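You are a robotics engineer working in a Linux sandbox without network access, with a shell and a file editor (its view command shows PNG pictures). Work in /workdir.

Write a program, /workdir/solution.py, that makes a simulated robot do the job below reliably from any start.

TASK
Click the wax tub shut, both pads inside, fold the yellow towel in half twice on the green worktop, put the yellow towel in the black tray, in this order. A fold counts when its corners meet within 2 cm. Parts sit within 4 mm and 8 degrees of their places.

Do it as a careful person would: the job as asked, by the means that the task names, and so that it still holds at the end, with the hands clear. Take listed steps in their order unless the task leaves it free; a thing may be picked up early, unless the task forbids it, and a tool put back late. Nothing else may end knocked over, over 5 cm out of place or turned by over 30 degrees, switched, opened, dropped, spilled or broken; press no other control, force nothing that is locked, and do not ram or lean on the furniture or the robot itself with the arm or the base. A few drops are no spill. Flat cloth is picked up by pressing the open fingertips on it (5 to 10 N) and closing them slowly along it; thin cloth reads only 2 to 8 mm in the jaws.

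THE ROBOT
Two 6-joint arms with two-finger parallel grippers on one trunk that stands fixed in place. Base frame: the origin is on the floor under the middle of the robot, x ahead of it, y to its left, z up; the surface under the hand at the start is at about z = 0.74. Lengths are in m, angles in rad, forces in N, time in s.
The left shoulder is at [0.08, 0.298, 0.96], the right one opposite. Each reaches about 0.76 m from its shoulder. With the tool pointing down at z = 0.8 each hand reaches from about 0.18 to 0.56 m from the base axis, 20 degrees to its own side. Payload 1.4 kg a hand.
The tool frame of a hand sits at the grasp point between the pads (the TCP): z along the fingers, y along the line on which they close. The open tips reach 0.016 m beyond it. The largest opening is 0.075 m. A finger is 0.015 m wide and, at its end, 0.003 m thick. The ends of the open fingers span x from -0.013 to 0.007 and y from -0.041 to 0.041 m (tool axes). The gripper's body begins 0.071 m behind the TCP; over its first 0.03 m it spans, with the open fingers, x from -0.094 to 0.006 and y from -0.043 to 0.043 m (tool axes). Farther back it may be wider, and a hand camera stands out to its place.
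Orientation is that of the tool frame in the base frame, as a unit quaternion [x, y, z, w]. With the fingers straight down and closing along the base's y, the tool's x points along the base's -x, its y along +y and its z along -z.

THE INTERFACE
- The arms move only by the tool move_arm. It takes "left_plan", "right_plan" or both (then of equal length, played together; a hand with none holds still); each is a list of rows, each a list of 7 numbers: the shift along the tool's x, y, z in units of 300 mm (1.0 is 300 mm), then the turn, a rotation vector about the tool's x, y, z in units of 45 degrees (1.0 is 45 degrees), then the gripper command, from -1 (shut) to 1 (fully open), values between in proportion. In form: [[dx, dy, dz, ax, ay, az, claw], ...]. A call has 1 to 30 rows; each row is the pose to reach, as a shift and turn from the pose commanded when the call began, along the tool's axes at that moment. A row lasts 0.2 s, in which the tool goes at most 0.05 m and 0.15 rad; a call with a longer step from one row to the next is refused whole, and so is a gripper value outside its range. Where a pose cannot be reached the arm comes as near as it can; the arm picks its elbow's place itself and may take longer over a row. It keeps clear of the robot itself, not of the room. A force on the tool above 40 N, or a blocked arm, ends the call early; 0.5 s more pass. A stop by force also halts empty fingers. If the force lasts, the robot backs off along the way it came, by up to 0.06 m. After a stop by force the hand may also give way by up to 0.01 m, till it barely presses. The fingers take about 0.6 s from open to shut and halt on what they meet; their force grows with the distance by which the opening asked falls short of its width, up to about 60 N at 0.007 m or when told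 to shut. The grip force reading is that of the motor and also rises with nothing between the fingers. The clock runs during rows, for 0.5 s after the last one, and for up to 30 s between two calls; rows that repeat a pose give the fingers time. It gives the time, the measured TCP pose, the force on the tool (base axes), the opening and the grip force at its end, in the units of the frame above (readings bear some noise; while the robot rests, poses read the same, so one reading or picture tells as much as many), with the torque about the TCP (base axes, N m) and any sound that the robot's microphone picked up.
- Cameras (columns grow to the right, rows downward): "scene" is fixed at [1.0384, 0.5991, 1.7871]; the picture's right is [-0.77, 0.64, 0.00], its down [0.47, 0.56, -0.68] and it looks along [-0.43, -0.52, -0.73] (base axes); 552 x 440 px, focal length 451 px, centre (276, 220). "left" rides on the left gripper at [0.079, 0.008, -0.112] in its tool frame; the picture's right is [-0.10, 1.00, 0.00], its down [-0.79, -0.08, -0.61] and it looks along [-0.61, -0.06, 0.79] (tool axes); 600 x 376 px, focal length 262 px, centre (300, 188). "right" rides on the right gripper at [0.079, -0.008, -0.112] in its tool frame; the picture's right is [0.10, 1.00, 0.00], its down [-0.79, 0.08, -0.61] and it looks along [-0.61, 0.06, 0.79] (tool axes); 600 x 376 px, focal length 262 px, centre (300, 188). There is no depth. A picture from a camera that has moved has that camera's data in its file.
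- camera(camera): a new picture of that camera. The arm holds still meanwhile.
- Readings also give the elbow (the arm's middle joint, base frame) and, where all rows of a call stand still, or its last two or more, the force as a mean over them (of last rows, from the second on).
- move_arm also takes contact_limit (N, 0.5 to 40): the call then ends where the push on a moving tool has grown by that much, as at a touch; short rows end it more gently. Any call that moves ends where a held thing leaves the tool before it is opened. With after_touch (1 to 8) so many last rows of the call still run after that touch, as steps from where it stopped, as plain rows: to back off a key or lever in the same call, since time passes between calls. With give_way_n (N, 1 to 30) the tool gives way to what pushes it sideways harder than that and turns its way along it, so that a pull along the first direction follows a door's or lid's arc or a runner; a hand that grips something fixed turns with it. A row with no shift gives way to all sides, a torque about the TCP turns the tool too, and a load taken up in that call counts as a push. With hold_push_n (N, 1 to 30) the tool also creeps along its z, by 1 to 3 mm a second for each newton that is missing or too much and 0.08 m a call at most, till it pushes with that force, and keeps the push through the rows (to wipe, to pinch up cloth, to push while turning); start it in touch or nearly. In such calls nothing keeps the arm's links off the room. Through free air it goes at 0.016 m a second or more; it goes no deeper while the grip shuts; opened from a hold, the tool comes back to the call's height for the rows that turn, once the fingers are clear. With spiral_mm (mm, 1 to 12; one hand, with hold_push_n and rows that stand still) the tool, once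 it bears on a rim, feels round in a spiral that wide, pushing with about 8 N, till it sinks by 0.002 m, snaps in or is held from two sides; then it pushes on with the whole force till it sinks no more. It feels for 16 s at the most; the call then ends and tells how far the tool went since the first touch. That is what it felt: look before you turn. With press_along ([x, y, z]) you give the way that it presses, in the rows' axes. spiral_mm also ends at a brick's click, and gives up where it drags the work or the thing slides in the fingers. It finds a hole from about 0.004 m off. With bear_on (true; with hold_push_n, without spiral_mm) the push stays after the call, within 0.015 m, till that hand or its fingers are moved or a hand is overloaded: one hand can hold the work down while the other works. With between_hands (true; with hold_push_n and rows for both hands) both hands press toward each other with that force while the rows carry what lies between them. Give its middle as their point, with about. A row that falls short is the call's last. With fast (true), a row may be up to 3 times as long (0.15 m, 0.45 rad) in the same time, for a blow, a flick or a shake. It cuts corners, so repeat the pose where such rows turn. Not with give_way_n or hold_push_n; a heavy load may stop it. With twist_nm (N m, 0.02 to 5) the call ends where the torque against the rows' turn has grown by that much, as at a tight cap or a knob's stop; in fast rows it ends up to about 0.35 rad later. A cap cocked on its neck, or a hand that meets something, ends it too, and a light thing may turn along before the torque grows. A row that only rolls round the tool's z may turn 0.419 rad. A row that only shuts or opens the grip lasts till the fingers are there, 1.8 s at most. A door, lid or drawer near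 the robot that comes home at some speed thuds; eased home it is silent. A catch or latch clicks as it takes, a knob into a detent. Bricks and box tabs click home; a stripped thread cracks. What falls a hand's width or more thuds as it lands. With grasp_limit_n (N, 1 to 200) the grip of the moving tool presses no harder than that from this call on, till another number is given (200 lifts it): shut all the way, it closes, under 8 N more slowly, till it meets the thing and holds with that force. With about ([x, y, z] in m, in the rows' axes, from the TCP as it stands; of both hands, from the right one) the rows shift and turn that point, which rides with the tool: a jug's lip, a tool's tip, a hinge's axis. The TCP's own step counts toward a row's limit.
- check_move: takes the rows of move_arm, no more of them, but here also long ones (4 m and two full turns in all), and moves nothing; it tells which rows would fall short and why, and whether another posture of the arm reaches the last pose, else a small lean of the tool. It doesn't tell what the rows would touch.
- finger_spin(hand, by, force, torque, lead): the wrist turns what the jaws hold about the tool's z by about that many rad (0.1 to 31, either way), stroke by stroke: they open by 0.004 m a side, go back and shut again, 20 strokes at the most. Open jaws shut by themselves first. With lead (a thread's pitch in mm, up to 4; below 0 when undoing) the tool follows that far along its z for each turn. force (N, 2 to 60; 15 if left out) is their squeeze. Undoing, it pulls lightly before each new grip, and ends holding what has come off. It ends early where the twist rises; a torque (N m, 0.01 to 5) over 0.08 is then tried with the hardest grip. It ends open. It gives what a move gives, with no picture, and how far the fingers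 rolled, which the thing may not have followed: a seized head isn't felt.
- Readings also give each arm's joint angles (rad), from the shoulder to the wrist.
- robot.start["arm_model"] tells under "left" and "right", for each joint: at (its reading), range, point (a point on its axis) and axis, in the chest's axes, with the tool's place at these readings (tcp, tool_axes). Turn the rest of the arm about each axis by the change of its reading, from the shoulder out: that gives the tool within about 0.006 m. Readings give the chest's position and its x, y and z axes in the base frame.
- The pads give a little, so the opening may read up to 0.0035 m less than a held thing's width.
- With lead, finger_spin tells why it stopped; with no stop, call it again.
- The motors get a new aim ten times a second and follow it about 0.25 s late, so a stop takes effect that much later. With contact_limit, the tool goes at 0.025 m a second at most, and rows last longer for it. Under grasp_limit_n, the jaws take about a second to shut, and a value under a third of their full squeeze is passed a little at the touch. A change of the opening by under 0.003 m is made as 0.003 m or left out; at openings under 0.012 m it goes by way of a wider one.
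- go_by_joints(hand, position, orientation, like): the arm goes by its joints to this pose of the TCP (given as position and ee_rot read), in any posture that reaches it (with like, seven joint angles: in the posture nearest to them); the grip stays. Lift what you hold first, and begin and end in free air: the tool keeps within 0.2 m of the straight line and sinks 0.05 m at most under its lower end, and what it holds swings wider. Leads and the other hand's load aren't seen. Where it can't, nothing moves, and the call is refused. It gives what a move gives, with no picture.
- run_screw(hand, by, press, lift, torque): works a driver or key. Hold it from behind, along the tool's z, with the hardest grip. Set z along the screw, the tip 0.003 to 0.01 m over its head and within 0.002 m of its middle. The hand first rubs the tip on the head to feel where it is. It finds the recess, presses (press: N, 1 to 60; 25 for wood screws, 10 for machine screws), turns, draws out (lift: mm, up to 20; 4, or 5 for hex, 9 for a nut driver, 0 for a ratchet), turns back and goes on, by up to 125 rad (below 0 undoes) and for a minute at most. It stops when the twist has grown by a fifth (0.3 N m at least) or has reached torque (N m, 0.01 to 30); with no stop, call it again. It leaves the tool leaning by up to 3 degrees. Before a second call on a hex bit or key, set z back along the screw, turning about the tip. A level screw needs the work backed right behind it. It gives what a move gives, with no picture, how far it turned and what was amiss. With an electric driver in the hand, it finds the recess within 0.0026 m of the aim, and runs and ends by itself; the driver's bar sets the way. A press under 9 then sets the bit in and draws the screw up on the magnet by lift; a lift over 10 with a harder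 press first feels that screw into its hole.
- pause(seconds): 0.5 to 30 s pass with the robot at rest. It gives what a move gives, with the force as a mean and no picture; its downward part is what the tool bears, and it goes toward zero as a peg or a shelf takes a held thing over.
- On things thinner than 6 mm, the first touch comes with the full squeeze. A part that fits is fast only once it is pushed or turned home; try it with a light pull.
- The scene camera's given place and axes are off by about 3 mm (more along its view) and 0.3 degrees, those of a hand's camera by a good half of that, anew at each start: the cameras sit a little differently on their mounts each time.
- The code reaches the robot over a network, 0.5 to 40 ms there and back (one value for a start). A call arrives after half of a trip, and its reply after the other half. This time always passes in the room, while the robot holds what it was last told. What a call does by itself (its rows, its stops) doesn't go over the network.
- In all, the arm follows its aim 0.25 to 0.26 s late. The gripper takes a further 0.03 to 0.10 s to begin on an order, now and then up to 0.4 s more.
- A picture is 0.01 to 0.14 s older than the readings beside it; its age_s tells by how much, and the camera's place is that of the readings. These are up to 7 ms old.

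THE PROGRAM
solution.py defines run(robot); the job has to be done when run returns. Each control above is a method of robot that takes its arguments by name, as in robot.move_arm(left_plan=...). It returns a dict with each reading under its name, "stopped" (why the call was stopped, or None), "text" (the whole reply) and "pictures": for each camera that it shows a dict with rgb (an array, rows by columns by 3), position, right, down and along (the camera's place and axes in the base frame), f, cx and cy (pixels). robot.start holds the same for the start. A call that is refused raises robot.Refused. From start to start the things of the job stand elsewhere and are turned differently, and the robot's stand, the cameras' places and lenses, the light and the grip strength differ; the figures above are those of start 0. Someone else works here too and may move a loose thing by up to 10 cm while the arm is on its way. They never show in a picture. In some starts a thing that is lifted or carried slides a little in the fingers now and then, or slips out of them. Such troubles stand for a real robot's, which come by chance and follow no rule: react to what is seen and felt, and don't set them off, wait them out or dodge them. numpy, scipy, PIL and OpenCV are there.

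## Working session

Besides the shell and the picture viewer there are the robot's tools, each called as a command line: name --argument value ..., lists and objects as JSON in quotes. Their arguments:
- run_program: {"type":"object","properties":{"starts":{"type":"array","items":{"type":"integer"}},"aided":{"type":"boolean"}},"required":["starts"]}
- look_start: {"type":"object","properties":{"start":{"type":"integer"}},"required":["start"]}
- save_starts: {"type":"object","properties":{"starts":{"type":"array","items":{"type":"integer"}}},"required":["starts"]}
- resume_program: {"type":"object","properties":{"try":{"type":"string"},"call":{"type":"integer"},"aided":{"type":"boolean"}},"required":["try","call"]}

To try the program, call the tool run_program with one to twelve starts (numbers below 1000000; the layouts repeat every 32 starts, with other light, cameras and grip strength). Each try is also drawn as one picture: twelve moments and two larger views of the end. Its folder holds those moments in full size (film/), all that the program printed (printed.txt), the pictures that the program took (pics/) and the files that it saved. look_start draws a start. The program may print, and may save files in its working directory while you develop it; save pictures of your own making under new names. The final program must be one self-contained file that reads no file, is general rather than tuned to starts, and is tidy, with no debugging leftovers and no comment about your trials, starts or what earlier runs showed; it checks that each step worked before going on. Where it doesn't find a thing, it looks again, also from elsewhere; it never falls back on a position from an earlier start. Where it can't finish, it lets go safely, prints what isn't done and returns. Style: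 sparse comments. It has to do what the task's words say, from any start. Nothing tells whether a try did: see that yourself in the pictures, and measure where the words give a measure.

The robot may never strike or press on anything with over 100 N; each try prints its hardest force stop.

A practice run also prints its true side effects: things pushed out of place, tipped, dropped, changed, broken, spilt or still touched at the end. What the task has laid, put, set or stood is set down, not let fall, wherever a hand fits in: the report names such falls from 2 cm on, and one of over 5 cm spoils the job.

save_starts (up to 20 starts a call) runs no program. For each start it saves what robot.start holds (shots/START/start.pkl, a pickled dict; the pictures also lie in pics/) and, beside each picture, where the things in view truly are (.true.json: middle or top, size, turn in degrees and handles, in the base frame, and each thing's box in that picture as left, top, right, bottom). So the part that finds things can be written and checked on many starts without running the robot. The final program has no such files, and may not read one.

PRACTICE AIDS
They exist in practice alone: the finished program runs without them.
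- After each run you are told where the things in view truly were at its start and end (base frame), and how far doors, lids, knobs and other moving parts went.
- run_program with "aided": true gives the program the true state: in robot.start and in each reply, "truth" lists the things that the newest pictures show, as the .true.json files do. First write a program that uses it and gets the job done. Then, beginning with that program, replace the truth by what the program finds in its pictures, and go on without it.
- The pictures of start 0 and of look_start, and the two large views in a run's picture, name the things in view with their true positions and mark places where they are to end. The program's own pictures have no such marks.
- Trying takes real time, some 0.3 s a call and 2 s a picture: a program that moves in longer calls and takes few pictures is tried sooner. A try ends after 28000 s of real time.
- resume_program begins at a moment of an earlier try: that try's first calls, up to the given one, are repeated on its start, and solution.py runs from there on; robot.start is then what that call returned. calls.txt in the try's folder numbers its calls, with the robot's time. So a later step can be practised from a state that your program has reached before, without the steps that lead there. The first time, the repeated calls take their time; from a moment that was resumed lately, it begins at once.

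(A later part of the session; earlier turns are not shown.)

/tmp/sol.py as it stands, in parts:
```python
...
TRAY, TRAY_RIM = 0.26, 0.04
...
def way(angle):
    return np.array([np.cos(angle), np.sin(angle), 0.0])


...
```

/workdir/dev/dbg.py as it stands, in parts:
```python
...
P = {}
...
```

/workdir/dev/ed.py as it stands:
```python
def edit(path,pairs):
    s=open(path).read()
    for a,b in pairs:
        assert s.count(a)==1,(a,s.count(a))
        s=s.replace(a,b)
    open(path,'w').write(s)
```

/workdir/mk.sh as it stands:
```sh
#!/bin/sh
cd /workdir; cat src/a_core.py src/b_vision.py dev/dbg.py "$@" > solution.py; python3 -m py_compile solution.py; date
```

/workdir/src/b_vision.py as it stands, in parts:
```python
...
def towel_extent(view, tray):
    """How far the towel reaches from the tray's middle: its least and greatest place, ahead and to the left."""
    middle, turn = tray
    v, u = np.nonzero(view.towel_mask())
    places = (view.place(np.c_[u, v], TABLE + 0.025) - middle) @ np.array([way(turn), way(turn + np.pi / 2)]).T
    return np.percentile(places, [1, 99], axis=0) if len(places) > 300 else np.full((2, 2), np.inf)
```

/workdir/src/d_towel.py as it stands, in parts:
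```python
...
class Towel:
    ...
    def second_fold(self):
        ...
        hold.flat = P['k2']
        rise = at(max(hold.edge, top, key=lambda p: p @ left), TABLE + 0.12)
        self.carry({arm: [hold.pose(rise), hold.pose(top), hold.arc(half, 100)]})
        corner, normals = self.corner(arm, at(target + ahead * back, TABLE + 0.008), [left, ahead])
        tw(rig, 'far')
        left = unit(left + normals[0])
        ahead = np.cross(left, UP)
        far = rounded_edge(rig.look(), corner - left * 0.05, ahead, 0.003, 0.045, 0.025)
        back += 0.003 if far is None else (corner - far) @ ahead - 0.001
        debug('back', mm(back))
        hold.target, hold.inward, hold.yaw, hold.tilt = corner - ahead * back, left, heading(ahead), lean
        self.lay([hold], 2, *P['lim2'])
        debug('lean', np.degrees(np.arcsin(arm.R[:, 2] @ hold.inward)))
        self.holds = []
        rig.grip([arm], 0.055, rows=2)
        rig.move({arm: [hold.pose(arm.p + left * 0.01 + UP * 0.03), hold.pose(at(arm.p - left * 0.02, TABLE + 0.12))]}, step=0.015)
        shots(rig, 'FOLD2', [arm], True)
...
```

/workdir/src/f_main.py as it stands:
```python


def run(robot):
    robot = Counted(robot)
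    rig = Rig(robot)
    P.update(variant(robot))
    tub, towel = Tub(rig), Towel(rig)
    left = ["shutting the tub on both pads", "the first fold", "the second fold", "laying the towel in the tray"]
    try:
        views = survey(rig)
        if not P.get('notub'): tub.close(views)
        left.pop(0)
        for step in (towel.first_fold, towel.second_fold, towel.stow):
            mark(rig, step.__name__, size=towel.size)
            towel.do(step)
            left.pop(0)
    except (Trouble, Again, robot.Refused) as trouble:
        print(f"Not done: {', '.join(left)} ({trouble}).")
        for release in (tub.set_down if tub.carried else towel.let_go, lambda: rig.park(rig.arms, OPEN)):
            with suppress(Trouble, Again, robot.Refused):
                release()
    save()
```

```bash
cd /workdir && cat src/a_core.py src/c_tub.py | cut -c1-220 | head -330
```

```text
"""Put two wax pads in their tub, click its lid shut, fold the towel twice and lay it in the tray."""
from contextlib import suppress
from itertools import product

import cv2
import numpy as np
from scipy.optimize import least_squares
from scipy.spatial.transform import Rotation

TABLE = 0.74
CLOTH = TABLE + 0.004
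UP = np.array([0.0, 0.0, 1.0])
OPEN = 0.075
TIP = np.array([0.002, 0.0, 0.016])
JOINTS = [0, 1, 3, 4, 5, 6]
# Per joint: the lag that friction causes, the play in the gears (rad) and the stiffness (N m / rad).
LAG = np.array([0.006, 0.022, 0.015, 0.011, 0.007, 0.009])
PLAY = np.array([0.0033, 0.0017, 0.0004, 0.0008, 0.0016, 0.0019])
STIFF = np.array([80.0, 80.0, 80.0, 40.0, 10.0, 10.0])
CARRY = TABLE + 0.105
RIM = 0.064
TRAY, TRAY_RIM = 0.26, 0.04
GRIP_HEIGHT = {"pad": 0.007, "lid": 0.0045}
SQUEEZE = {"pad": 25, "lid": 45}
# Round things as cylinders: radius, bottom, top.
SHAPES = {
    "pad": [(0.0225, 0.001, 0.016)],
    "lid": [(0.030, 0.0, 0.015)],
    "tub": [(0.027, 0.0, 0.064), (0.029, 0.049, 0.051)],
    "mouth": [(0.0247, RIM, RIM)],
}
KINDS = ("pad", "lid", "tub")


class Trouble(Exception):
    """The job can't be finished."""


    """A step failed and is worth another try."""


def rot(v):
    return Rotation.from_rotvec(v).as_matrix()


def rotvec(R):
    return Rotation.from_matrix(R).as_rotvec()


def norm(v):
    return float(np.linalg.norm(v))


def unit(v):
    return np.asarray(v, float) / max(norm(v), 1e-9)


def at(p, z):
    return np.array([p[0], p[1], z], float)


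def heading(v):
    return float(np.arctan2(v[1], v[0]))


def way(angle):
    return np.array([np.cos(angle), np.sin(angle), 0.0])


def facing(yaw, tilt=0.0, toward=None):
    """Fingers down, the camera looking along yaw; the fingers lean by tilt toward a heading."""
    lean = np.cross(way(yaw if toward is None else toward), UP)
    return rot(lean * tilt) @ rot(UP * yaw) @ np.diag([-1.0, 1.0, -1.0])


class Arm:
    """Kinematics of one arm; offsets and shift take the motors' readings to the hand's true pose."""

    def __init__(self, name, start):
        model = start["arm_model"][name]
        chest = np.array(start["chest position"])
        self.name = name
        self.side = 1 if name == "left" else -1
        self.zero = np.array(model["at"])[JOINTS]
        self.low, self.high = np.array(model["range"])[JOINTS].T
        self.low[2] = 0.38
        self.points = np.array(model["point"])[JOINTS] + chest
        self.axes = np.array([unit(model["axis"][j]) for j in JOINTS])
        self.tcp = np.array(model["tcp"]) + chest
        self.frame = Rotation.from_matrix(np.array(model["tool_axes"]).T).as_matrix()
        self.base = at(self.points[0], 0)
        self.offsets, self.shift = np.zeros(6), np.zeros(3)
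        self.opening = OPEN
        self.q = self.zero
        self.update(start)
        self.sent = self.motor

    def update(self, reply):
        q = np.array(reply[self.name + "_joint angles"])[JOINTS]
        p, _, J = self.chain(q)
        self.motor = q + np.linalg.pinv(J[:3]) @ (reply[self.name + "_position"] - p)
        self.q = np.clip(self.q, self.motor - PLAY, self.motor + PLAY)
        self.width = reply[self.name + "_grip_width"]
        self.force = np.array(reply.get(self.name + "_mean force", reply[self.name + "_contact_force"]))

    @property
    def p(self):
        return self.fk(self.q)[0]

    @property
    def R(self):
        return self.fk(self.q)[1]

    def chain(self, q):
        """The TCP's pose as the robot reckons it, and its Jacobian."""
        R, t = np.eye(3), np.zeros(3)
        points, axes = np.zeros((6, 3)), np.zeros((6, 3))
        for i, turn in enumerate(rot(self.axes * (q - self.zero)[:, None])):
            points[i], axes[i] = R @ self.points[i] + t, R @ self.axes[i]
            t = t + R @ (self.points[i] - turn @ self.points[i])
            R = R @ turn
        p = R @ self.tcp + t
        return p, R @ self.frame, np.vstack([np.cross(axes, p - points).T, axes.T])

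    def fk(self, q):
        """The true pose of the point between the fingertips, and its Jacobian."""
        p, R, J = self.chain(q + self.offsets)
        J[:3] += np.cross(J[3:].T, R @ TIP).T
        return p + R @ TIP + self.shift, R, J

    def ik(self, p, R, q):
        weight = np.array([1, 1, 1, 0.3, 0.3, 0.3])
        for _ in range(40):
            now_p, now_R, J = self.fk(q)
            error = np.r_[p - now_p, rotvec(R @ now_R.T)] * weight
            if norm(error) < 2e-5:
                break
            J = J * weight[:, None]
            step = J.T @ np.linalg.solve(J @ J.T + 2e-5 * np.eye(6), error)
            q = np.clip(q + step * min(1, 0.3 / max(np.abs(step).max(), 1e-9)), self.low, self.high)
        return q, norm(error)

    def bend(self, p, R, margin=0.08):
        """The elbow's angle at a pose; 0 if the pose is out of reach."""
        q, error = self.ik(p, R, np.array([-self.bearing(p), 0.7, 1.4, 0.8, 1.57, 0.0]))
        return q[2] * (error < 3e-4 and np.all(q > self.low + margin) and np.all(q < self.high - margin))

    def leaning(self, p, R, toward):
        """Leans an orientation toward a heading till the arm gets to p without stretching."""
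        for tilt in np.radians(np.arange(0, 37, 4)):
            leant = rot(np.cross(way(toward), UP) * tilt) @ R
            if self.bend(p, leant) > 0.8:
                break
        return leant

    def lag(self, q):
        """How far each joint trails its command; the shoulder's friction grows with its load."""
        lag = LAG + PLAY
        lag[1] += 0.045 * (norm(self.chain(q)[0][:2] - self.base[:2]) - 0.4)
        return lag

    def bearing(self, p):
        return heading(np.asarray(p)[:2] - self.base[:2])


class Rig:
    """Moves the soft arms; commands lead each joint by its friction lag."""

    def __init__(self, robot):
        self.robot = robot
        self.left, self.right = Arm("left", robot.start), Arm("right", robot.start)
        self.arms = (self.left, self.right)
        self.scene_fix = np.zeros(6)
        self.reply = robot.start
        self.heard = ""

    def take(self, reply):
        self.reply = reply
        self.heard += reply["text"].lower()
        for arm in self.arms:
            arm.update(reply)

    def play(self, plans, **options):
        """plans: for each arm, rows of (joint angles, opening). Returns why it stopped early, if it did."""
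        rows = {arm: [(arm.sent, arm.opening)] for arm in plans}
        for i in range(len(next(iter(plans.values())))):
            now = {arm: np.clip(plan[i][0], arm.low + 0.01, arm.high - 0.01) for arm, plan in plans.items()}
            ends = [(arm.chain(rows[arm][-1][0]), arm.chain(q)) for arm, q in now.items()]
            parts = 1 + int(max(max(norm(a[0] - b[0]) / 0.045, norm(rotvec(a[1].T @ b[1])) / 0.14) for a, b in ends))
            for arm, q in now.items():
                rows[arm] += [(part, plans[arm][i][1]) for part in np.linspace(rows[arm][-1][0], q, parts + 1)[1:]]
        for first in range(1, len(next(iter(rows.values()))), 30):
            call = {}
            for arm in rows:
                p0, R0, _ = arm.chain(arm.sent)
                call[arm.name + "_plan"] = []
                for q, opening in rows[arm][first:first + 30]:
                    p, R, _ = arm.chain(q)
                    row = np.r_[R0.T @ (p - p0) / 0.3, rotvec(R0.T @ R) / (np.pi / 4), np.clip(2 * opening / OPEN - 1, -1, 1)]
                    call[arm.name + "_plan"].append(row.tolist())
            self.take(self.robot.move_arm(**call, **options))
            stop = self.reply["stopped"] or ("out of reach" if "out of reach" in self.reply["text"] else None)
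            for arm in rows:
                arm.sent, arm.opening = rows[arm][first:first + 30][-1]
            if stop:
                for arm in rows:
                    arm.sent, arm.opening = arm.motor, rows[arm][first][1]
                return stop
        return None

    def move(self, paths, step=0.03, hold=1, opening=None, **options):
        """paths: for each arm, the same number of (fingertip position, orientation) waypoints."""
        poses = {arm: [] for arm in paths}
        last = {arm: (arm.p, arm.R) for arm in paths}
        for i in range(len(next(iter(paths.values())))):
            turns = {arm: rotvec(last[arm][1].T @ paths[arm][i][1]) for arm in paths}
            parts = 1 + int(max(max(norm(paths[a][i][0] - last[a][0]) / step, norm(turns[a]) / min(0.13, 6 * step))
                                for a in paths))
            for arm in paths:
                p0, R0 = last[arm]
                for t in np.arange(1, parts + 1) / parts:
                    poses[arm].append((p0 + (paths[arm][i][0] - p0) * t, R0 @ rot(turns[arm] * t)))
                last[arm] = paths[arm][i]
        plans = {}
        for arm in paths:
            q, reached, lead, plan = arm.q, arm.q, np.zeros(6), []
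            for p, R in poses[arm]:
                q, error = arm.ik(p, R, q)
                if error > 0.02:
                    raise Again("a place is out of reach")
                moved = np.abs(q - reached) > 0.003
                lead = np.where(moved, np.sign(q - reached), lead)
                reached = np.where(moved, q, reached)
                plan.append((q + lead * arm.lag(q), arm.opening if opening is None else opening))
            plans[arm] = plan + plan[-1:] * hold
        return self.play(plans, **options)

    def creep(self, aims):
        """Eases the joints' commands over to these angles."""
        rows = 2 + int(max(np.max(np.abs(aim - arm.motor) - arm.lag(arm.q)) for arm, aim in aims.items()).clip(0) / 0.01)
        plans = {}
        for arm, aim in aims.items():
            taut = arm.motor + np.clip(aim - arm.motor, -0.7 * arm.lag(arm.q), 0.7 * arm.lag(arm.q))
            plans[arm] = [(q, arm.opening) for q in np.linspace(taut, aim, rows)]
        return self.play(plans)

    def settle(self, goals, across=0.001, height=0.002, tries=6):
        """Creeps up on fingertip positions: the shoulder sets the height, the wrist the rest; the elbow is too jerky."""
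        last = {arm: np.zeros(6) for arm in goals}
        for _ in range(tries):
            aims = {}
            for arm, goal in goals.items():
                p, _, J = arm.fk(arm.q)
                error, step = goal - p, np.zeros(6)
                if abs(error[2]) > height:
                    step[[1, 3, 4]] = np.linalg.lstsq(J[:3, [1, 3, 4]], error, rcond=0.02)[0]
                elif norm(error[:2]) > across:
                    step[3:5] = np.linalg.lstsq(J[:2, 3:5], error[:2], rcond=0.02)[0]
                step = np.clip(step, -0.08, 0.08) * (np.abs(step) > 0.002)
                if step.any():
                    fresh = arm.q + step + np.sign(step) * arm.lag(arm.q) * np.where(step * last[arm] < 0, 0.75, 0.9)
                    further = arm.sent + np.sign(step) * np.clip(np.abs(step), 0.0035, 0.012)
                    aims[arm] = np.where(step == 0, arm.motor, np.where(step * last[arm] > 0, further, fresh))
                last[arm] = step
            if not aims or self.creep(aims):
                break

    def allows(self, arm, poses):
        """Whether the arm gets to these poses, one after another, clear of the robot itself."""
        if not all(arm.bend(p, R) for p, R in poses):
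            return False
        if min(p[0] for p, _ in poses) > 0.3:
            return True
        p0, R0, _ = arm.chain(arm.sent)
        q, rows = arm.q, []
        for p, R in poses:
            q = arm.ik(p - [0.008, 0, 0], R, q)[0]
            p, R, _ = arm.chain(q)
            rows.append(np.r_[R0.T @ (p - p0) / 0.3, rotvec(R0.T @ R) / (np.pi / 4), 1].tolist())
        return "fall short" not in self.robot.check_move(**{arm.name + "_plan": rows})["text"]

    def bearing_on(self, arm, force):
        """Joint commands that make the fingertips push with this force where they stand."""
        give = arm.fk(arm.q)[2][:3].T @ force / STIFF
        return arm.motor + give + np.clip(give, -LAG, LAG)

    def grip(self, arms, opening, rows=3, **options):
        return self.play({arm: [(arm.motor, w) for w in np.linspace(arm.opening, opening, rows + 1)[1:]] + [(arm.motor, opening)]
                          for arm in arms}, **options)

    def park(self, arms, opening=None):
        """Takes the hands up and aside, out of the scene camera's way."""
        paths = {}
        for arm in arms:
            above = at(arm.p, max(arm.p[2], TABLE + 0.12))
            aside = np.array([0.29, arm.side * 0.38, 0.93])
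            if norm(arm.p - aside) > 0.03:
                paths[arm] = [(above, arm.leaning(above, arm.R, arm.bearing(above))), (aside, facing(0))]
        if paths:
            self.move(paths, step=0.04, opening=opening)

    def slide(self, arm, p, R, shift, opening):
        """Presses the fingertips on a thing and slides it along the worktop."""
        self.move({arm: [(p + shift / 2 + UP * 0.07, R), (p + UP * 0.03, R)]}, opening=opening)
        self.move({arm: [(p, R), (p + shift, R)]}, step=0.006)
        self.move({arm: [(p + shift + UP * 0.07, R)]})

    def look(self, arm=None):
        picture = self.robot.camera(camera=arm.name if arm else "scene")["pictures"]
        return View(picture[arm.name if arm else "scene"], arm, self.scene_fix)

    def seek(self, finder, name):
        """What finder makes of the scene camera's view or, failing that, of the hands' views from above."""
        for arm, y in ((None, 0), (None, 0), (self.right, -0.35), (self.right, -0.1), (self.left, 0.1)):
            self.park(self.arms)
            if arm:
                self.move({arm: [(np.array([0.28, y, 0.98]), facing(0))]}, step=0.04, hold=2)
            found = finder(self.look(arm))
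            if found is not None:
                return found
        raise Trouble(f"the {name} can't be found")


def hand_points(opening):
    """A rough shell of the fingers, the gripper's body and the camera, from the fingertips in tool axes."""
    points = [(x, side * (opening / 2 + y), -0.076 * t)
              for t in np.linspace(0, 1, 8) for side in (-1, 1)
              for x, y in ((0.008 - 0.016 * t, 0.0), (-0.012 - 0.06 * t, 0.0), (-0.03 * t, 0.004 + 0.036 * t))]
    points += [(x, y, -0.087) for x in (-0.096, -0.06, -0.03, 0.004) for y in (-0.06, -0.03, 0, 0.03, 0.06)]
```

```bash
cd /workdir && cat src/c_tub.py
```

```text
def hand_points(opening):
    """A rough shell of the fingers, the gripper's body and the camera, from the fingertips in tool axes."""
    points = [(x, side * (opening / 2 + y), -0.076 * t)
              for t in np.linspace(0, 1, 8) for side in (-1, 1)
              for x, y in ((0.008 - 0.016 * t, 0.0), (-0.012 - 0.06 * t, 0.0), (-0.03 * t, 0.004 + 0.036 * t))]
    points += [(x, y, -0.087) for x in (-0.096, -0.06, -0.03, 0.004) for y in (-0.06, -0.03, 0, 0.03, 0.06)]
    points += [(0.077 + x, y, -0.128 + z) for x in (-0.02, 0.02) for y in (-0.025, 0, 0.025) for z in (-0.02, 0.02)]
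    return np.array(points)


def clearance(p, R, opening, things):
    """The least distance between the hand and round things, given as (kind, foot)."""
    points = p + hand_points(opening) @ R.T
    least = 1.0
    for kind, foot in things:
        radius, _, top = SHAPES[kind][0]
        across = np.linalg.norm(points[:, :2] - foot[:2], axis=1) - radius - 0.002
        least = min(least, np.maximum(across, points[:, 2] - foot[2] - top - 0.004).min())
    return least


def hides(view, tub, foot):
    """Whether a place is seen within the tub's outline, as its label and contents are."""
    u, v = view.pixel(foot + UP * 0.008).round().astype(int)
    mask = silhouette(view, "tub", tub)
    return 0 <= v < mask.shape[0] and 0 <= u < mask.shape[1] and bool(mask[v, u])


class Tub:
    """The left hand puts the pads into the tub and presses the lid on."""

    TILTS = np.radians([0, 5, -5, 10, -10, 15, -15, 20, -20, 25, -25, 30, 35, 40, 45, 48])

    def __init__(self, rig):
        self.rig, self.arm = rig, rig.left
        self.things = []
        self.tilt = 0.0
        self.level = TABLE
        self.carried = None

    def others(self, foot):
        return [(kind, other) for kind, other in self.things if norm(other[:2] - foot[:2]) > 0.02]

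    def known(self, kind):
        return [foot for name, foot in self.things if name == kind]

    def note(self, view, kinds=KINDS):
        """Updates the list of things by a view; what it should show but doesn't is struck off."""
        for kind in kinds:
            feet = find_round(view, kind)
            if kind != "tub":
                feet = [foot for foot in feet if not any(hides(view, tub, foot) for tub in self.known("tub"))]
            for foot in self.known(kind):
                gone = view.bare(silhouette(view, kind, foot)) > 0.6
                if not gone and all(norm(foot - new) > 0.035 for new in feet):
                    feet.append(foot)
            self.things = [item for item in self.things if item[0] != kind]
            self.things += [(kind, foot) for foot in feet[:2 if kind == "pad" else 1]]

    def look(self, arm=None):
        view = self.rig.look(arm)
        self.note(view, [kind for kind in KINDS[::-1] if not (self.carried and self.carried[0] == kind)])
        return view

    def postures(self, p, tilts):
        """The orientations in which the hand gets to p and the air above it: upright, clear and unstretched ones first."""
        options, arm, others = [], self.arm, self.others(p)
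        for turn in np.radians([0, 20, -20, 40, -40, 60, -60, 80, -80, 100, -100]):
            for tilt in tilts:
                R = facing(arm.bearing(p) + turn, tilt)
                room = min(clearance(p, R, OPEN, others), 0.015)
                if room > -0.004 and (p - 0.13 * R[:, 2])[0] > 0.23:
                    options.append((0.002 * abs(turn) + 0.0005 * norm(rotvec(arm.R.T @ R)) + 0.02 * abs(tilt) - room, False, tilt, R))
        while options:
            options.sort(key=lambda option: -option[0])
            cost, rated, tilt, R = options.pop()
            if not rated:
                bend = arm.bend(p, R)
                options += [(cost + 0.012 * max(0.95 - bend, 0), True, tilt, R)] if bend else []
            elif self.rig.allows(arm, [(at(p, max(CARRY, p[2] + 0.04)), R), (p, R)]):
                yield R, tilt

    def travel(self, p, R, **options):
        arm = self.arm
        high = max(CARRY, p[2])
        path = [(at(arm.p, high), arm.R)] if arm.p[2] < high - 0.015 else []
        if norm(rotvec(arm.R.T @ R)) > 2.3:
            # The short way round might lead past the wrist's stop.
            midway = at(arm.p + p + 0.3 * (arm.base - p), 2 * high) / 2
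            path.append((midway, facing(arm.bearing(midway), self.tilt)))
        return self.rig.move({arm: path + [(at(p, high), R)] + ([(p, R)] if p[2] < high else [])}, **options)

    def nearest(self, kind, p):
        """The nearest thing of a kind; if none is known, it is sought from several places."""
        for place in (None, (0.3, 0.3), (0.42, 0.15), (0.38, 0.48), (0.26, 0.1), (0.26, 0.5), (0.47, 0.3)):
            if self.known(kind):
                return min(self.known(kind), key=lambda foot: norm(foot[:2] - p[:2]))
            if place:
                self.travel(at(place, 0.95), facing(self.arm.bearing(place), 0.3 * (place[0] > 0.35)), hold=2)
                self.look(self.arm)
            self.look()
        raise Trouble(f"the {kind} can't be found")

    def hover(self, kind, foot, tilts):
        """Goes above a thing, following it if it is moved. Returns its foot, the hand's orientation and the view."""
        rig, arm = self.rig, self.arm
        for _ in range(8):
            R, self.tilt = next(self.postures(foot + UP * RIM * (kind == "tub"), tilts), (None, self.tilt))
            if R is None:
                raise Again(f"the {kind} is out of reach")
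            p = at(foot, CARRY)
            if self.carried:
                # The camera has to see past what is carried.
                beyond = p + np.cross(R[:, 1], UP) * np.clip(0.03 - 0.09 * self.tilt, 0, 0.04)
                p = next((q for q in (beyond, (p + beyond) / 2) if rig.allows(arm, [(q, R)])), p)
            self.travel(p, R, opening=arm.opening if self.carried else OPEN, hold=2)
            view = self.look(arm)
            if self.carried:
                self.held(view)
            now, share = fit_round(view, kind, foot, height=1e-4 if self.carried else 0.004, reach=14)
            if share > 0.25 and norm(now[:2] - foot[:2]) < 0.012:
                return now, R, view
            self.look()
            foot = at(self.nearest(kind, foot), foot[2])
        raise Again(f"the {kind} isn't where it was seen")

    def held(self, view):
        """Where the carried thing's foot lies; it may have slid in the jaws."""
        arm = self.arm
        kind, offset, frame = self.carried
        if abs(arm.width - 2 * SHAPES[kind][0][0]) < 0.005:
            for reach in (4, 14):
                foot, share = fit_round(view, kind, arm.p + arm.R @ offset, arm.R @ frame, 0.004, reach, close=True)
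                debug('held', kind, mm(foot), round(share, 2), mm(arm.R.T @ (foot - arm.p)), true_foot(self.rig, kind, foot))
                if share > 0.62:
                    self.carried = (kind, arm.R.T @ (foot - arm.p), frame)
                    return foot
        raise Again(f"the {kind} has slipped")

    def pick(self, kind, foot, tilts):
        """Feels for the worktop round a thing, rises a little and takes it."""
        rig, arm = self.rig, self.arm
        foot, R, _ = self.hover(kind, foot, tilts)
        # A tilted finger's lowest corner lies beside its middle.
        lowest = UP * 0.005 * abs(np.sin(self.tilt))
        for height, step, slack in ((0.036, 0.03, 0.02), (0.026, 0.004, 0.005)):
            if clearance(foot, R, OPEN, self.others(foot)) < -0.006:
                raise Again("something is in the way")
            rig.move({arm: [(foot + UP * height + lowest, R)]}, step=step)
            now, share = fit_round(self.look(arm), kind, foot, height=0.004, reach=12)
            debug('pick', kind, mm(foot), mm(now), round(share, 2), true_foot(rig, kind, now), 'tilt', self.tilt)
            if share < 0.3 or norm(now[:2] - foot[:2]) > slack:
                raise Again(f"the {kind} has moved")
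            foot = now
        rig.move({arm: [(foot - UP * 0.004 + lowest, R)]}, step=0.008)
        floor = arm.p[2] - lowest[2]
        show(rig, 'floor %.1f' % mm(floor - foot[2]))
        if floor > foot[2] + 0.012:
            raise Again("a finger has landed on something")
        floor = min(floor, foot[2] + 0.007)
        grasp = at(foot, floor + GRIP_HEIGHT[kind]) + lowest * (kind == "lid")
        rig.move({arm: [(grasp, R)]}, step=0.004)
        rig.settle({arm: grasp}, across=0.002, height=0.0018)
        show(rig, 'settled %s' % mm(arm.p - grasp))
        self.carried = (kind, arm.R.T @ (at(foot, foot[2]) - arm.p), arm.R.T)
        rig.grip([arm], 0.0, grasp_limit_n=SQUEEZE[kind])
        self.things = self.others(foot)
        rig.move({arm: [(arm.p + UP * 0.025, R)]}, step=0.012)
        self.held(rig.look(arm))

    def let_go(self, opening=OPEN):
        arm = self.arm
        self.rig.grip([arm], opening, rows=1)
        self.carried = None
        if arm.p[2] < CARRY:
            self.rig.move({arm: [(at(arm.p, max(CARRY, arm.p[2] + 0.03)), arm.R)]}, step=0.015)

    def set_down(self):
        """Puts what the hand still holds on a bare place that it can reach at any tilt."""
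        rig, arm = self.rig, self.arm
        if not self.carried or arm.width < 0.01:
            return self.let_go()
        scene = self.look()
        green = scene.mask("green")
        ring = np.array([way(a) * r for a in np.arange(12) * np.pi / 6 for r in (0.015, 0.045)])
        places = [np.array([x, y, TABLE]) for x in np.arange(0.3, 0.53, 0.025) for y in np.arange(0.1, 0.56, 0.025)]
        for place in sorted(places, key=lambda p: norm(p[:2] - (0.38, 0.33))):
            u, v = np.clip(scene.pixel(place + ring).round().astype(int), 0, np.array(green.shape[::-1]) - 1).T
            if green[v, u].all() and all(norm(place - foot) > 0.085 for _, foot in self.things):
                R = next(self.postures(place, [self.tilt]), (None,))[0]
                if R is not None:
                    self.travel(place + UP * 0.03, R)
                    rig.move({arm: [(place - UP * ((R @ self.carried[1])[2] + 0.002), R)]}, step=0.006)
                    self.things.append((self.carried[0], place))
                    return self.let_go()
        raise Trouble("there is no bare place to set a thing down")

    def fetch(self, kind):
        """Takes a thing at a tilt that also suits the tub; if there is none, it is moved to a better place first."""
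        mouth = self.nearest("tub", self.arm.p) + UP * RIM
        foot = self.nearest(kind, mouth)
        tried = set()
        suiting = (np.abs(self.TILTS - self.tilt) < np.radians(16)) & (self.TILTS >= min(self.tilt, -0.1))
        for _, tilt in self.postures(foot, self.TILTS[suiting]):
            if tilt not in tried and any(self.postures(mouth, [tilt])):
                return self.pick(kind, foot, [tilt])
            tried.add(tilt)
        self.pick(kind, foot, self.TILTS)
        raise Again(f"the {kind} needs another grip")

    def inspect(self):
        """Looks into the tub with the empty hand, and presses a cocked pad down. Returns the number of pads in it."""
        rig, arm = self.rig, self.arm
        for _ in range(3):
            tub, R, view = self.hover("tub", self.nearest("tub", arm.p), self.TILTS)
            tub, share = fit_round(view, "mouth", tub, height=0.004, reach=5)
            top, fit = filling(view, tub)
            debug('inspect', mm(tub), round(share, 2), true_foot(rig, 'tub', tub), mm(top), round(fit, 2), [t['foot_top_z'] + [t['tilt']] for t in truth(rig, 'wax pad')])
            self.level = tub[2]
            if share > 0.7 and fit > 0.85 and top < 0.068:
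                return int(top > 0.03) + int(top > 0.053)
            rig.move({arm: [(tub + UP * (RIM + 0.025), R)]}, opening=0.0, hold=3)
            rig.move({arm: [(tub + UP * (RIM - 0.008), R)]}, step=0.006)
            self.let_go(0.0)
        raise Trouble("a pad is stuck in the tub's mouth")

    def enter(self, depth):
        """Lowers the carried thing onto the tub, to a depth below the rim. Returns how deep it has got."""
        rig, arm = self.rig, self.arm
        for _ in range(5):
            tub, R, view = self.hover("tub", at(self.nearest("tub", arm.p), self.level), [self.tilt])
            mouth, share = fit_round(view, "mouth", tub, height=0.002, reach=6)
            mouth = mouth if share > 0.4 else tub
            tub = fit_round(view, "tub", mouth, reach=4)[0]
            debug('align', mm(tub), mm(mouth), round(share, 2), true_foot(rig, 'tub', tub), 'tilt', self.tilt)
            mouth = mouth + UP * (RIM + 0.001)
            above = mouth + UP * 0.016 - R @ self.carried[1]
            rig.move({arm: [(above + UP * 0.008, R), (above, R)]}, step=0.012)
            view = rig.look(arm)
            self.held(view)
            now, share = fit_round(view, "tub", tub, reach=6)
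            debug('align2', mm(now), round(share, 2), true_foot(rig, 'tub', tub))
            if share > 0.2 and norm(now - tub) < 0.004:
                mouth += now - tub
                break
            if view.bare(silhouette(view, "tub", tub)) < 0.03:
                break
            self.look(arm)
        else:
            raise Again("the tub keeps moving")
        rig.settle({arm: mouth + UP * 0.006 - arm.R @ self.carried[1]}, across=0.003, height=0.0025)
        for _ in range(2):
            # The shoulder alone does the lowering, on an arc that is aimed at the mouth.
            arc = arm.fk(arm.q)[2][:3, 1]
            gap = (arm.p + arm.R @ self.carried[1] - mouth)[2]
            rig.settle({arm: mouth + arc * gap / arc[2] - arm.R @ self.carried[1]}, across=0.0006, height=0.01, tries=4)
        debug('align3', mm(self.held(rig.look(arm)) - mouth), true_foot(rig, 'tub', tub))
        rig.creep({arm: arm.motor + np.eye(6)[1] * ((gap + 0.003) / -arc[2] + arm.lag(arm.q))})
        debug('align4', mm(self.held(rig.look(arm)) - mouth), true_foot(rig, 'tub', tub))
        rig.settle({arm: mouth - UP * depth - arm.R @ self.carried[1]}, across=0.002, height=0.002, tries=3)
        show(rig, 'entered')
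        return (mouth - self.held(rig.look(arm)))[2]

    def insert_pad(self):
        for _ in range(3):
            if self.enter(0.006) > 0.0015:
                return self.let_go(0.056)
        raise Again("the pad doesn't go in")

    def cap(self):
        """Seats the lid and presses harder and harder till it snaps."""
        rig, arm = self.rig, self.arm
        for _ in range(3):
            if self.enter(0.01) > 0.005:
                rig.heard = ""
                for force in (8, 14, 20, 26, 32):
                    rig.play({arm: [(rig.bearing_on(arm, -force * UP), 0.0)] * 2})
                    show(rig, 'press %d' % force)
                    if "snap" in rig.heard or "click" in rig.heard:
                        rig.play({arm: [(arm.motor, 0.0)] * 2})
                        return self.let_go()
        raise Again("the lid doesn't snap on")

    def is_shut(self):
        view = self.rig.look(self.arm)
        tub = at(self.known("tub")[0], self.level)
        lid, share = fit_round(view, "lid", tub + UP * 0.052, height=0.004, reach=12, close=True)
        debug('shut', mm(lid - tub), share, true_foot(self.rig, 'lid', tub), true_foot(self.rig, 'tub', tub))
        return share > 0.6 and abs(lid[2] - tub[2] - 0.052) < 0.006

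    def close(self, views):
        for view in views:
            if view.arm is not self.rig.right:
                self.note(view, KINDS[::-1])
        why = ""
        for _ in range(14):
            try:
                if self.inspect() < 2:
                    self.fetch("pad")
                    self.insert_pad()
                else:
                    self.fetch("lid")
                    self.cap()
                    if not self.is_shut():
                        raise Trouble("the lid doesn't sit on the tub")
                    return
            except Again as again:
                why = str(again)
                debug('AGAIN', why)
                self.set_down()
                self.look()
        raise Trouble(why)
```

```bash
cd /workdir && python3 - <<'E'
exec(open('dev/ed.py').read())
edit('src/b_vision.py',[("""np.array([way(turn), way(turn + np.pi / 2)]).T
    return np.percentile""","""np.array([way(turn), way(turn + np.pi / 2)]).T
    places = places[np.abs(places).max(1) < TRAY + 0.05]
    return np.percentile""")])
edit('src/d_towel.py',[("back += 0.003 if far is None else (corner - far) @ ahead - 0.001","back += P['dx'] + (0.003 if far is None else (corner - far) @ ahead - 0.001)")])
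E
echo "{'all': dict(notub=1, r1=(.151,.152), k1=(.12,.15), lim1=(-.03,.036), r2=.1425, k2=.1, lim2=(-.01,.036), sh=.005, dx=.001)}" > dev/variants.txt; ./mk.sh src/c_tub.py src/d_towel.py src/e_survey.py src/f_main.py; grep -h "overhang" runs/105_*/debug.txt | awk '{print $3,$4,$5,$7}' | paste - - - | head -30
```

```text
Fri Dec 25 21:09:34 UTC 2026
left [-5, 'h'] 146.0	right [2, 'h'] 147.5	right [12, 'h'] 144.8
left [-14, 'h'] 146.0	right [5, 'h'] 147.5	right [42, 'h'] 144.8
right [23, 'h'] 128.8	left [-10, 'h'] 146.0	right [4, 'h'] 147.5
right [12, 'h'] 142.0	left [-4, 'h'] 146.0	right [-3, 'h'] 147.5
right [22, 'h'] 142.0	left [-4, 'h'] 146.0	right [3, 'h'] 147.5
right [7, 'h'] 143.4	left [-3, 'h'] 146.0	right [9, 'h'] 147.5
right [15, 'h'] 142.7	left [-8, 'h'] 146.0	right [1, 'h'] 147.5
right [10, 'h'] 142.0	left [-7, 'h'] 146.0	right [-3, 'h'] 147.5
right [3, 'h'] 142.7	left [-2, 'h'] 146.0	right [6, 'h'] 147.5
right [22, 'h'] 142.0	left [-6, 'h'] 146.0	right [1, 'h'] 147.5
right [19, 'h'] 142.0	left [-9, 'h'] 146.0	right [-5, 'h'] 147.5
right [5, 'h'] 143.4	left [-5, 'h'] 146.0	right [8, 'h'] 147.5
right [16, 'h'] 143.4		
```

run_program --starts '[312,313,314,315,316,317,318,319,320,321,322,323]' --aided true

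```text
start 312: the program ran to its end; ended at 130 s after 107 calls; force stops 0; side effects: none; picture: runs/106_start312/film.png
truly, at the start (base frame, m): wax tub middle [0.499, 0.211, 0.772], turned -107.0 degrees; wax pad middle [0.4, 0.306, 0.748], turned -57.0 degrees; wax pad middle [0.279, 0.285, 0.748], turned 52.0 degrees; tub lid middle [0.35, 0.464, 0.747], turned 10.0 degrees; yellow towel middle [0.448, -0.032, 0.744], its own corners [[0.251, 0.113, 0.744], [0.293, -0.227, 0.743], [0.647, -0.186, 0.745], [0.601, 0.167, 0.744]], 98% lying open; green worktop top [0.552, -0.05, 0.74], turned -90.0 degrees; black tray top [0.41, -0.4, 0.744], turned -90.0 degrees; black tray middle [0.41, -0.4, 0.76], turned -90.0 degrees
truly, at the end (base frame, m): wax tub middle [0.499, 0.211, 0.772], turned -107.0 degrees; wax pad middle [0.4, 0.306, 0.748], turned -57.0 degrees; wax pad middle [0.279, 0.285, 0.748], turned 52.0 degrees; tub lid middle [0.35, 0.464, 0.747], turned 10.0 degrees; yellow towel middle [0.418, -0.396, 0.756], its own corners [[0.493, -0.303, 0.752], [0.497, -0.298, 0.756], [0.498, -0.31, 0.765], [0.495, -0.305, 0.747]], 26% lying open; green worktop top [0.552, -0.05, 0.74], turned -90.0 degrees; black tray top [0.41, -0.4, 0.744], turned -90.0 degrees; black tray middle [0.41, -0.4, 0.76], turned -90.0 degrees

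start 313: the program ran to its end; ended at 123 s after 101 calls; force stops 0; side effects: none; picture: runs/106_start313/film.png
truly, at the start (base frame, m): wax tub middle [0.28, 0.436, 0.772], turned 178.0 degrees; wax pad middle [0.26, 0.353, 0.748], turned -156.0 degrees; wax pad middle [0.463, 0.279, 0.748], turned 74.0 degrees; tub lid middle [0.328, 0.258, 0.747], turned -83.0 degrees; yellow towel middle [0.516, -0.026, 0.744], its own corners [[0.319, 0.121, 0.744], [0.36, -0.22, 0.743], [0.715, -0.181, 0.745], [0.67, 0.172, 0.744]], 97% lying open; green worktop top [0.552, -0.05, 0.74], turned -90.0 degrees; black tray top [0.41, -0.4, 0.744], turned -90.0 degrees
truly, at the end (base frame, m): wax tub middle [0.28, 0.436, 0.772], turned 178.0 degrees; wax pad middle [0.26, 0.353, 0.748], turned -156.0 degrees; wax pad middle [0.463, 0.279, 0.748], turned 74.0 degrees; tub lid middle [0.328, 0.258, 0.747], turned -83.0 degrees; yellow towel middle [0.41, -0.394, 0.756], its own corners [[0.488, -0.304, 0.753], [0.491, -0.303, 0.758], [0.5, -0.314, 0.763], [0.49, -0.302, 0.747]], 26% lying open; green worktop top [0.552, -0.05, 0.74], turned -90.0 degrees; black tray top [0.41, -0.4, 0.744], turned -90.0 degrees; black tray middle [0.41, -0.4, 0.76], turned -90.0 degrees

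start 314: the program ran to its end; ended at 126 s after 104 calls; force stops 0; side effects: none; picture: runs/106_start314/film.png
truly, at the start (base frame, m): wax tub middle [0.566, 0.531, 0.772], turned 18.0 degrees; wax pad middle [0.428, 0.481, 0.748], turned -167.0 degrees; wax pad middle [0.462, 0.326, 0.748], turned 41.0 degrees; tub lid middle [0.33, 0.576, 0.747], turned -132.0 degrees; yellow towel middle [0.452, 0.058, 0.744], its own corners [[0.254, 0.202, 0.744], [0.298, -0.138, 0.743], [0.652, -0.095, 0.745], [0.604, 0.258, 0.744]], 98% lying open; green worktop top [0.552, 0.05, 0.74], turned -90.0 degrees; black tray top [0.41, -0.3, 0.744], turned -90.0 degrees; black tray middle [0.41, -0.3, 0.76], turned -90.0 degrees
truly, at the end (base frame, m): wax tub middle [0.566, 0.531, 0.772], turned 18.0 degrees; wax pad middle [0.428, 0.481, 0.748], turned -167.0 degrees; wax pad middle [0.462, 0.326, 0.748], turned 41.0 degrees; tub lid middle [0.33, 0.576, 0.747], turned -132.0 degrees; yellow towel middle [0.406, -0.294, 0.756], its own corners [[0.48, -0.198, 0.753], [0.479, -0.198, 0.758], [0.492, -0.211, 0.764], [0.483, -0.199, 0.747]], 26% lying open; green worktop top [0.552, 0.05, 0.74], turned -90.0 degrees; black tray top [0.41, -0.3, 0.744], turned -90.0 degrees; black tray middle [0.41, -0.3, 0.76], turned -90.0 degrees

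start 315: the program ran to its end; ended at 126 s after 102 calls; force stops 0; side effects: none; picture: runs/106_start315/film.png
truly, at the start (base frame, m): wax tub middle [0.435, 0.223, 0.772], turned -26.0 degrees; wax pad middle [0.321, 0.062, 0.748], turned -19.0 degrees; wax pad middle [0.578, 0.117, 0.748], turned -74.0 degrees; tub lid middle [0.398, 0.321, 0.747], turned 70.0 degrees; yellow towel middle [0.509, -0.138, 0.744], its own corners [[0.297, -0.015, 0.744], [0.376, -0.349, 0.743], [0.724, -0.269, 0.745], [0.639, 0.076, 0.744]], 98% lying open; green worktop top [0.552, -0.15, 0.74], turned -90.0 degrees; black tray top [0.41, -0.5, 0.744], turned -90.0 degrees; red tray middle [0.31, 0.76, 0.753], turned -90.0 degrees; black tray middle [0.41, -0.5, 0.76], turned -90.0 degrees
truly, at the end (base frame, m): wax tub middle [0.435, 0.223, 0.772], turned -26.0 degrees; wax pad middle [0.321, 0.062, 0.748], turned -19.0 degrees; wax pad middle [0.578, 0.117, 0.748], turned -74.0 degrees; tub lid middle [0.398, 0.321, 0.747], turned 70.0 degrees; yellow towel middle [0.41, -0.497, 0.756], its own corners [[0.485, -0.403, 0.751], [0.488, -0.4, 0.756], [0.488, -0.413, 0.765], [0.489, -0.407, 0.747]], 26% lying open; green worktop top [0.552, -0.15, 0.74], turned -90.0 degrees; black tray top [0.41, -0.5, 0.744], turned -90.0 degrees; black tray middle [0.41, -0.5, 0.76], turned -90.0 degrees

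start 316: the program ran to its end; ended at 116 s after 102 calls; force stops 0; side effects: none; picture: runs/106_start316/film.png
truly, at the start (base frame, m): wax tub middle [0.417, 0.42, 0.772], turned 35.0 degrees; wax pad middle [0.484, 0.191, 0.748], turned 110.0 degrees; wax pad middle [0.418, 0.279, 0.748], turned -163.0 degrees; tub lid middle [0.345, 0.186, 0.747], turned -46.0 degrees; yellow towel middle [0.435, -0.071, 0.744], its own corners [[0.223, 0.053, 0.744], [0.301, -0.281, 0.743], [0.649, -0.204, 0.745], [0.566, 0.142, 0.744]], 98% lying open; green worktop top [0.552, -0.1, 0.74], turned -90.0 degrees; black tray top [0.41, -0.45, 0.744], turned -90.0 degrees; black tray middle [0.41, -0.45, 0.76], turned -90.0 degrees
truly, at the end (base frame, m): wax tub middle [0.417, 0.42, 0.772], turned 35.0 degrees; wax pad middle [0.484, 0.191, 0.748], turned 110.0 degrees; wax pad middle [0.418, 0.279, 0.748], turned -163.0 degrees; tub lid middle [0.345, 0.186, 0.747], turned -46.0 degrees; yellow towel middle [0.413, -0.45, 0.756], its own corners [[0.495, -0.366, 0.753], [0.484, -0.346, 0.747], [0.487, -0.354, 0.76], [0.496, -0.368, 0.747]], 27% lying open; green worktop top [0.552, -0.1, 0.74], turned -90.0 degrees; black tray top [0.41, -0.45, 0.744], turned -90.0 degrees; black tray middle [0.41, -0.45, 0.76], turned -90.0 degrees

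start 317: the program ran to its end; ended at 160 s after 121 calls; force stops 0; side effects: none; picture: runs/106_start317/film.png
truly, at the start (base frame, m): wax tub middle [0.272, 0.275, 0.772], turned 92.0 degrees; wax pad middle [0.361, 0.343, 0.748], turned -69.0 degrees; wax pad middle [0.405, 0.44, 0.748], turned 161.0 degrees; tub lid middle [0.303, 0.457, 0.747], turned -2.0 degrees; yellow towel middle [0.467, 0.083, 0.744], its own corners [[0.27, 0.229, 0.744], [0.311, -0.111, 0.743], [0.666, -0.072, 0.745], [0.621, 0.281, 0.744]], 98% lying open; green worktop top [0.502, 0.05, 0.74], turned -90.0 degrees; black tray top [0.36, -0.3, 0.744], turned -90.0 degrees; black tray middle [0.36, -0.3, 0.76], turned -90.0 degrees
truly, at the end (base frame, m): wax tub middle [0.272, 0.275, 0.772], turned 92.0 degrees; wax pad middle [0.361, 0.343, 0.748], turned -69.0 degrees; wax pad middle [0.405, 0.44, 0.748], turned 161.0 degrees; tub lid middle [0.303, 0.457, 0.747], turned -2.0 degrees; yellow towel middle [0.357, -0.312, 0.757], its own corners [[0.421, -0.22, 0.753], [0.429, -0.208, 0.752], [0.434, -0.222, 0.762], [0.419, -0.207, 0.748]], 26% lying open; green worktop top [0.502, 0.05, 0.74], turned -90.0 degrees; black tray top [0.36, -0.3, 0.744], turned -90.0 degrees; black tray middle [0.36, -0.3, 0.76], turned -90.0 degrees

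start 318: the program ran to its end; ended at 113 s after 102 calls; force stops 0; side effects: none; picture: runs/106_start318/film.png
truly, at the start (base frame, m): wax tub middle [0.39, 0.443, 0.772], turned 144.0 degrees; wax pad middle [0.443, 0.243, 0.748], turned -154.0 degrees; wax pad middle [0.509, 0.465, 0.748], turned -168.0 degrees; tub lid middle [0.354, 0.268, 0.747], turned 89.0 degrees; yellow towel middle [0.463, 0.004, 0.744], its own corners [[0.264, 0.147, 0.744], [0.31, -0.193, 0.743], [0.664, -0.148, 0.745], [0.614, 0.204, 0.744]], 98% lying open; green worktop top [0.552, 0.0, 0.74], turned -90.0 degrees; black tray top [0.41, -0.35, 0.744], turned -90.0 degrees; black tray middle [0.41, -0.35, 0.76], turned -90.0 degrees
truly, at the end (base frame, m): wax tub middle [0.39, 0.443, 0.772], turned 144.0 degrees; wax pad middle [0.443, 0.243, 0.748], turned -154.0 degrees; wax pad middle [0.509, 0.465, 0.748], turned -168.0 degrees; tub lid middle [0.354, 0.268, 0.747], turned 89.0 degrees; yellow towel middle [0.414, -0.345, 0.756], its own corners [[0.484, -0.249, 0.751], [0.491, -0.249, 0.753], [0.494, -0.259, 0.766], [0.492, -0.253, 0.748]], 26% lying open; green worktop top [0.552, 0.0, 0.74], turned -90.0 degrees; black tray top [0.41, -0.35, 0.744], turned -90.0 degrees; black tray middle [0.41, -0.35, 0.76], turned -90.0 degrees

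start 319: the program ran to its end; ended at 122 s after 107 calls; force stops 0; side effects: none; picture: runs/106_start319/film.png
truly, at the start (base frame, m): wax tub middle [0.368, 0.225, 0.772], turned -10.0 degrees; wax pad middle [0.62, 0.329, 0.748], turned -20.0 degrees; wax pad middle [0.517, 0.229, 0.748], turned 91.0 degrees; tub lid middle [0.566, 0.424, 0.747], turned 30.0 degrees; yellow towel middle [0.558, -0.002, 0.744], its own corners [[0.361, 0.144, 0.744], [0.402, -0.197, 0.743], [0.757, -0.157, 0.745], [0.711, 0.196, 0.744]], 98% lying open; green worktop top [0.652, -0.05, 0.74], turned -90.0 degrees; black tray top [0.51, -0.4, 0.744], turned -90.0 degrees
truly, at the end (base frame, m): wax tub middle [0.368, 0.225, 0.772], turned -10.0 degrees; wax pad middle [0.62, 0.329, 0.748], turned -20.0 degrees; wax pad middle [0.517, 0.229, 0.748], turned 91.0 degrees; tub lid middle [0.566, 0.424, 0.747], turned 30.0 degrees; yellow towel middle [0.51, -0.397, 0.756], its own corners [[0.584, -0.301, 0.752], [0.583, -0.297, 0.757], [0.587, -0.31, 0.764], [0.586, -0.303, 0.747]], 26% lying open; green worktop top [0.652, -0.05, 0.74], turned -90.0 degrees; black tray top [0.51, -0.4, 0.744], turned -90.0 degrees; black tray middle [0.51, -0.4, 0.76], turned -90.0 degrees

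start 320: the program ran to its end; ended at 158 s after 133 calls; force stops 0; side effects: none; picture: runs/106_start320/film.png
truly, at the start (base frame, m): wax tub middle [0.521, 0.421, 0.772], turned -122.0 degrees; wax pad middle [0.546, 0.19, 0.748], turned -23.0 degrees; wax pad middle [0.328, 0.357, 0.748], turned 1.0 degrees; tub lid middle [0.442, 0.223, 0.747], turned 128.0 degrees; yellow towel middle [0.498, -0.047, 0.744], its own corners [[0.304, 0.104, 0.744], [0.338, -0.238, 0.743], [0.693, -0.206, 0.745], [0.656, 0.148, 0.744]], 97% lying open; green worktop top [0.602, -0.05, 0.74], turned -90.0 degrees; black tray top [0.46, -0.4, 0.744], turned -90.0 degrees; black tray middle [0.46, -0.4, 0.76], turned -90.0 degrees
truly, at the end (base frame, m): wax tub middle [0.521, 0.421, 0.772], turned -122.0 degrees; wax pad middle [0.546, 0.19, 0.748], turned -23.0 degrees; wax pad middle [0.328, 0.357, 0.748], turned 1.0 degrees; tub lid middle [0.442, 0.223, 0.747], turned 128.0 degrees; yellow towel middle [0.461, -0.406, 0.756], its own corners [[0.534, -0.318, 0.752], [0.535, -0.301, 0.752], [0.54, -0.312, 0.763], [0.537, -0.318, 0.747]], 27% lying open; green worktop top [0.602, -0.05, 0.74], turned -90.0 degrees; black tray top [0.46, -0.4, 0.744], turned -90.0 degrees; black tray middle [0.46, -0.4, 0.76], turned -90.0 degrees

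start 321: the program ran to its end; ended at 147 s after 119 calls; force stops 0; side effects: none; picture: runs/106_start321/film.png
truly, at the start (base frame, m): wax tub middle [0.474, 0.49, 0.772], turned -164.0 degrees; wax pad middle [0.36, 0.364, 0.748], turned -97.0 degrees; wax pad middle [0.516, 0.244, 0.748], turned 112.0 degrees; tub lid middle [0.497, 0.383, 0.747], turned -170.0 degrees; yellow towel middle [0.548, 0.026, 0.744], its own corners [[0.344, 0.162, 0.744], [0.402, -0.176, 0.743], [0.754, -0.119, 0.745], [0.692, 0.231, 0.744]], 98% lying open; green worktop top [0.652, 0.0, 0.74], turned -90.0 degrees; black tray top [0.51, -0.35, 0.744], turned -90.0 degrees
truly, at the end (base frame, m): wax tub middle [0.474, 0.49, 0.772], turned -164.0 degrees; wax pad middle [0.36, 0.364, 0.748], turned -97.0 degrees; wax pad middle [0.516, 0.244, 0.748], turned 112.0 degrees; tub lid middle [0.497, 0.383, 0.747], turned -170.0 degrees; yellow towel middle [0.511, -0.359, 0.756], its own corners [[0.585, -0.267, 0.752], [0.58, -0.25, 0.748], [0.577, -0.263, 0.762], [0.586, -0.273, 0.747]], 27% lying open; green worktop top [0.652, 0.0, 0.74], turned -90.0 degrees; black tray top [0.51, -0.35, 0.744], turned -90.0 degrees; black tray middle [0.51, -0.35, 0.76], turned -90.0 degrees

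start 322: the program ran to its end; ended at 110 s after 104 calls; force stops 0; side effects: none; picture: runs/106_start322/film.png
truly, at the start (base frame, m): wax tub middle [0.426, 0.425, 0.772], turned 135.0 degrees; wax pad middle [0.539, 0.415, 0.748], turned 43.0 degrees; wax pad middle [0.638, 0.208, 0.748], turned -52.0 degrees; tub lid middle [0.418, 0.275, 0.747], turned 55.0 degrees; yellow towel middle [0.516, -0.048, 0.744], its own corners [[0.322, 0.102, 0.744], [0.357, -0.24, 0.743], [0.712, -0.206, 0.745], [0.673, 0.147, 0.744]], 98% lying open; green worktop top [0.602, -0.05, 0.74], turned -90.0 degrees; black tray top [0.46, -0.4, 0.744], turned -90.0 degrees
truly, at the end (base frame, m): wax tub middle [0.426, 0.425, 0.772], turned 135.0 degrees; wax pad middle [0.539, 0.415, 0.748], turned 43.0 degrees; wax pad middle [0.638, 0.208, 0.748], turned -52.0 degrees; tub lid middle [0.418, 0.275, 0.747], turned 55.0 degrees; yellow towel middle [0.46, -0.395, 0.756], its own corners [[0.537, -0.304, 0.753], [0.54, -0.301, 0.759], [0.546, -0.315, 0.764], [0.54, -0.303, 0.747]], 26% lying open; green worktop top [0.602, -0.05, 0.74], turned -90.0 degrees; black tray top [0.46, -0.4, 0.744], turned -90.0 degrees; black tray middle [0.46, -0.4, 0.76], turned -90.0 degrees

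start 323: the program ran to its end; ended at 140 s after 122 calls; force stops 0; side effects: none; picture: runs/106_start323/film.png
truly, at the start (base frame, m): wax tub middle [0.405, 0.176, 0.772], turned 116.0 degrees; wax pad middle [0.29, 0.117, 0.748], turned -167.0 degrees; wax pad middle [0.628, 0.195, 0.748], turned -116.0 degrees; tub lid middle [0.517, 0.326, 0.747], turned -112.0 degrees; yellow towel middle [0.489, -0.134, 0.744], its own corners [[0.281, -0.003, 0.744], [0.348, -0.34, 0.743], [0.699, -0.273, 0.745], [0.627, 0.075, 0.744]], 98% lying open; green worktop top [0.602, -0.15, 0.74], turned -90.0 degrees; black tray top [0.46, -0.5, 0.744], turned -90.0 degrees; red tray middle [0.36, 0.76, 0.753], turned -90.0 degrees
truly, at the end (base frame, m): wax tub middle [0.405, 0.176, 0.772], turned 116.0 degrees; wax pad middle [0.29, 0.117, 0.748], turned -167.0 degrees; wax pad middle [0.628, 0.195, 0.748], turned -116.0 degrees; tub lid middle [0.517, 0.326, 0.747], turned -112.0 degrees; yellow towel middle [0.468, -0.506, 0.756], its own corners [[0.541, -0.409, 0.753], [0.531, -0.4, 0.758], [0.539, -0.418, 0.765], [0.543, -0.407, 0.747]], 26% lying open; green worktop top [0.602, -0.15, 0.74], turned -90.0 degrees; black tray top [0.46, -0.5, 0.744], turned -90.0 degrees; black tray middle [0.46, -0.5, 0.76], turned -90.0 degrees
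```

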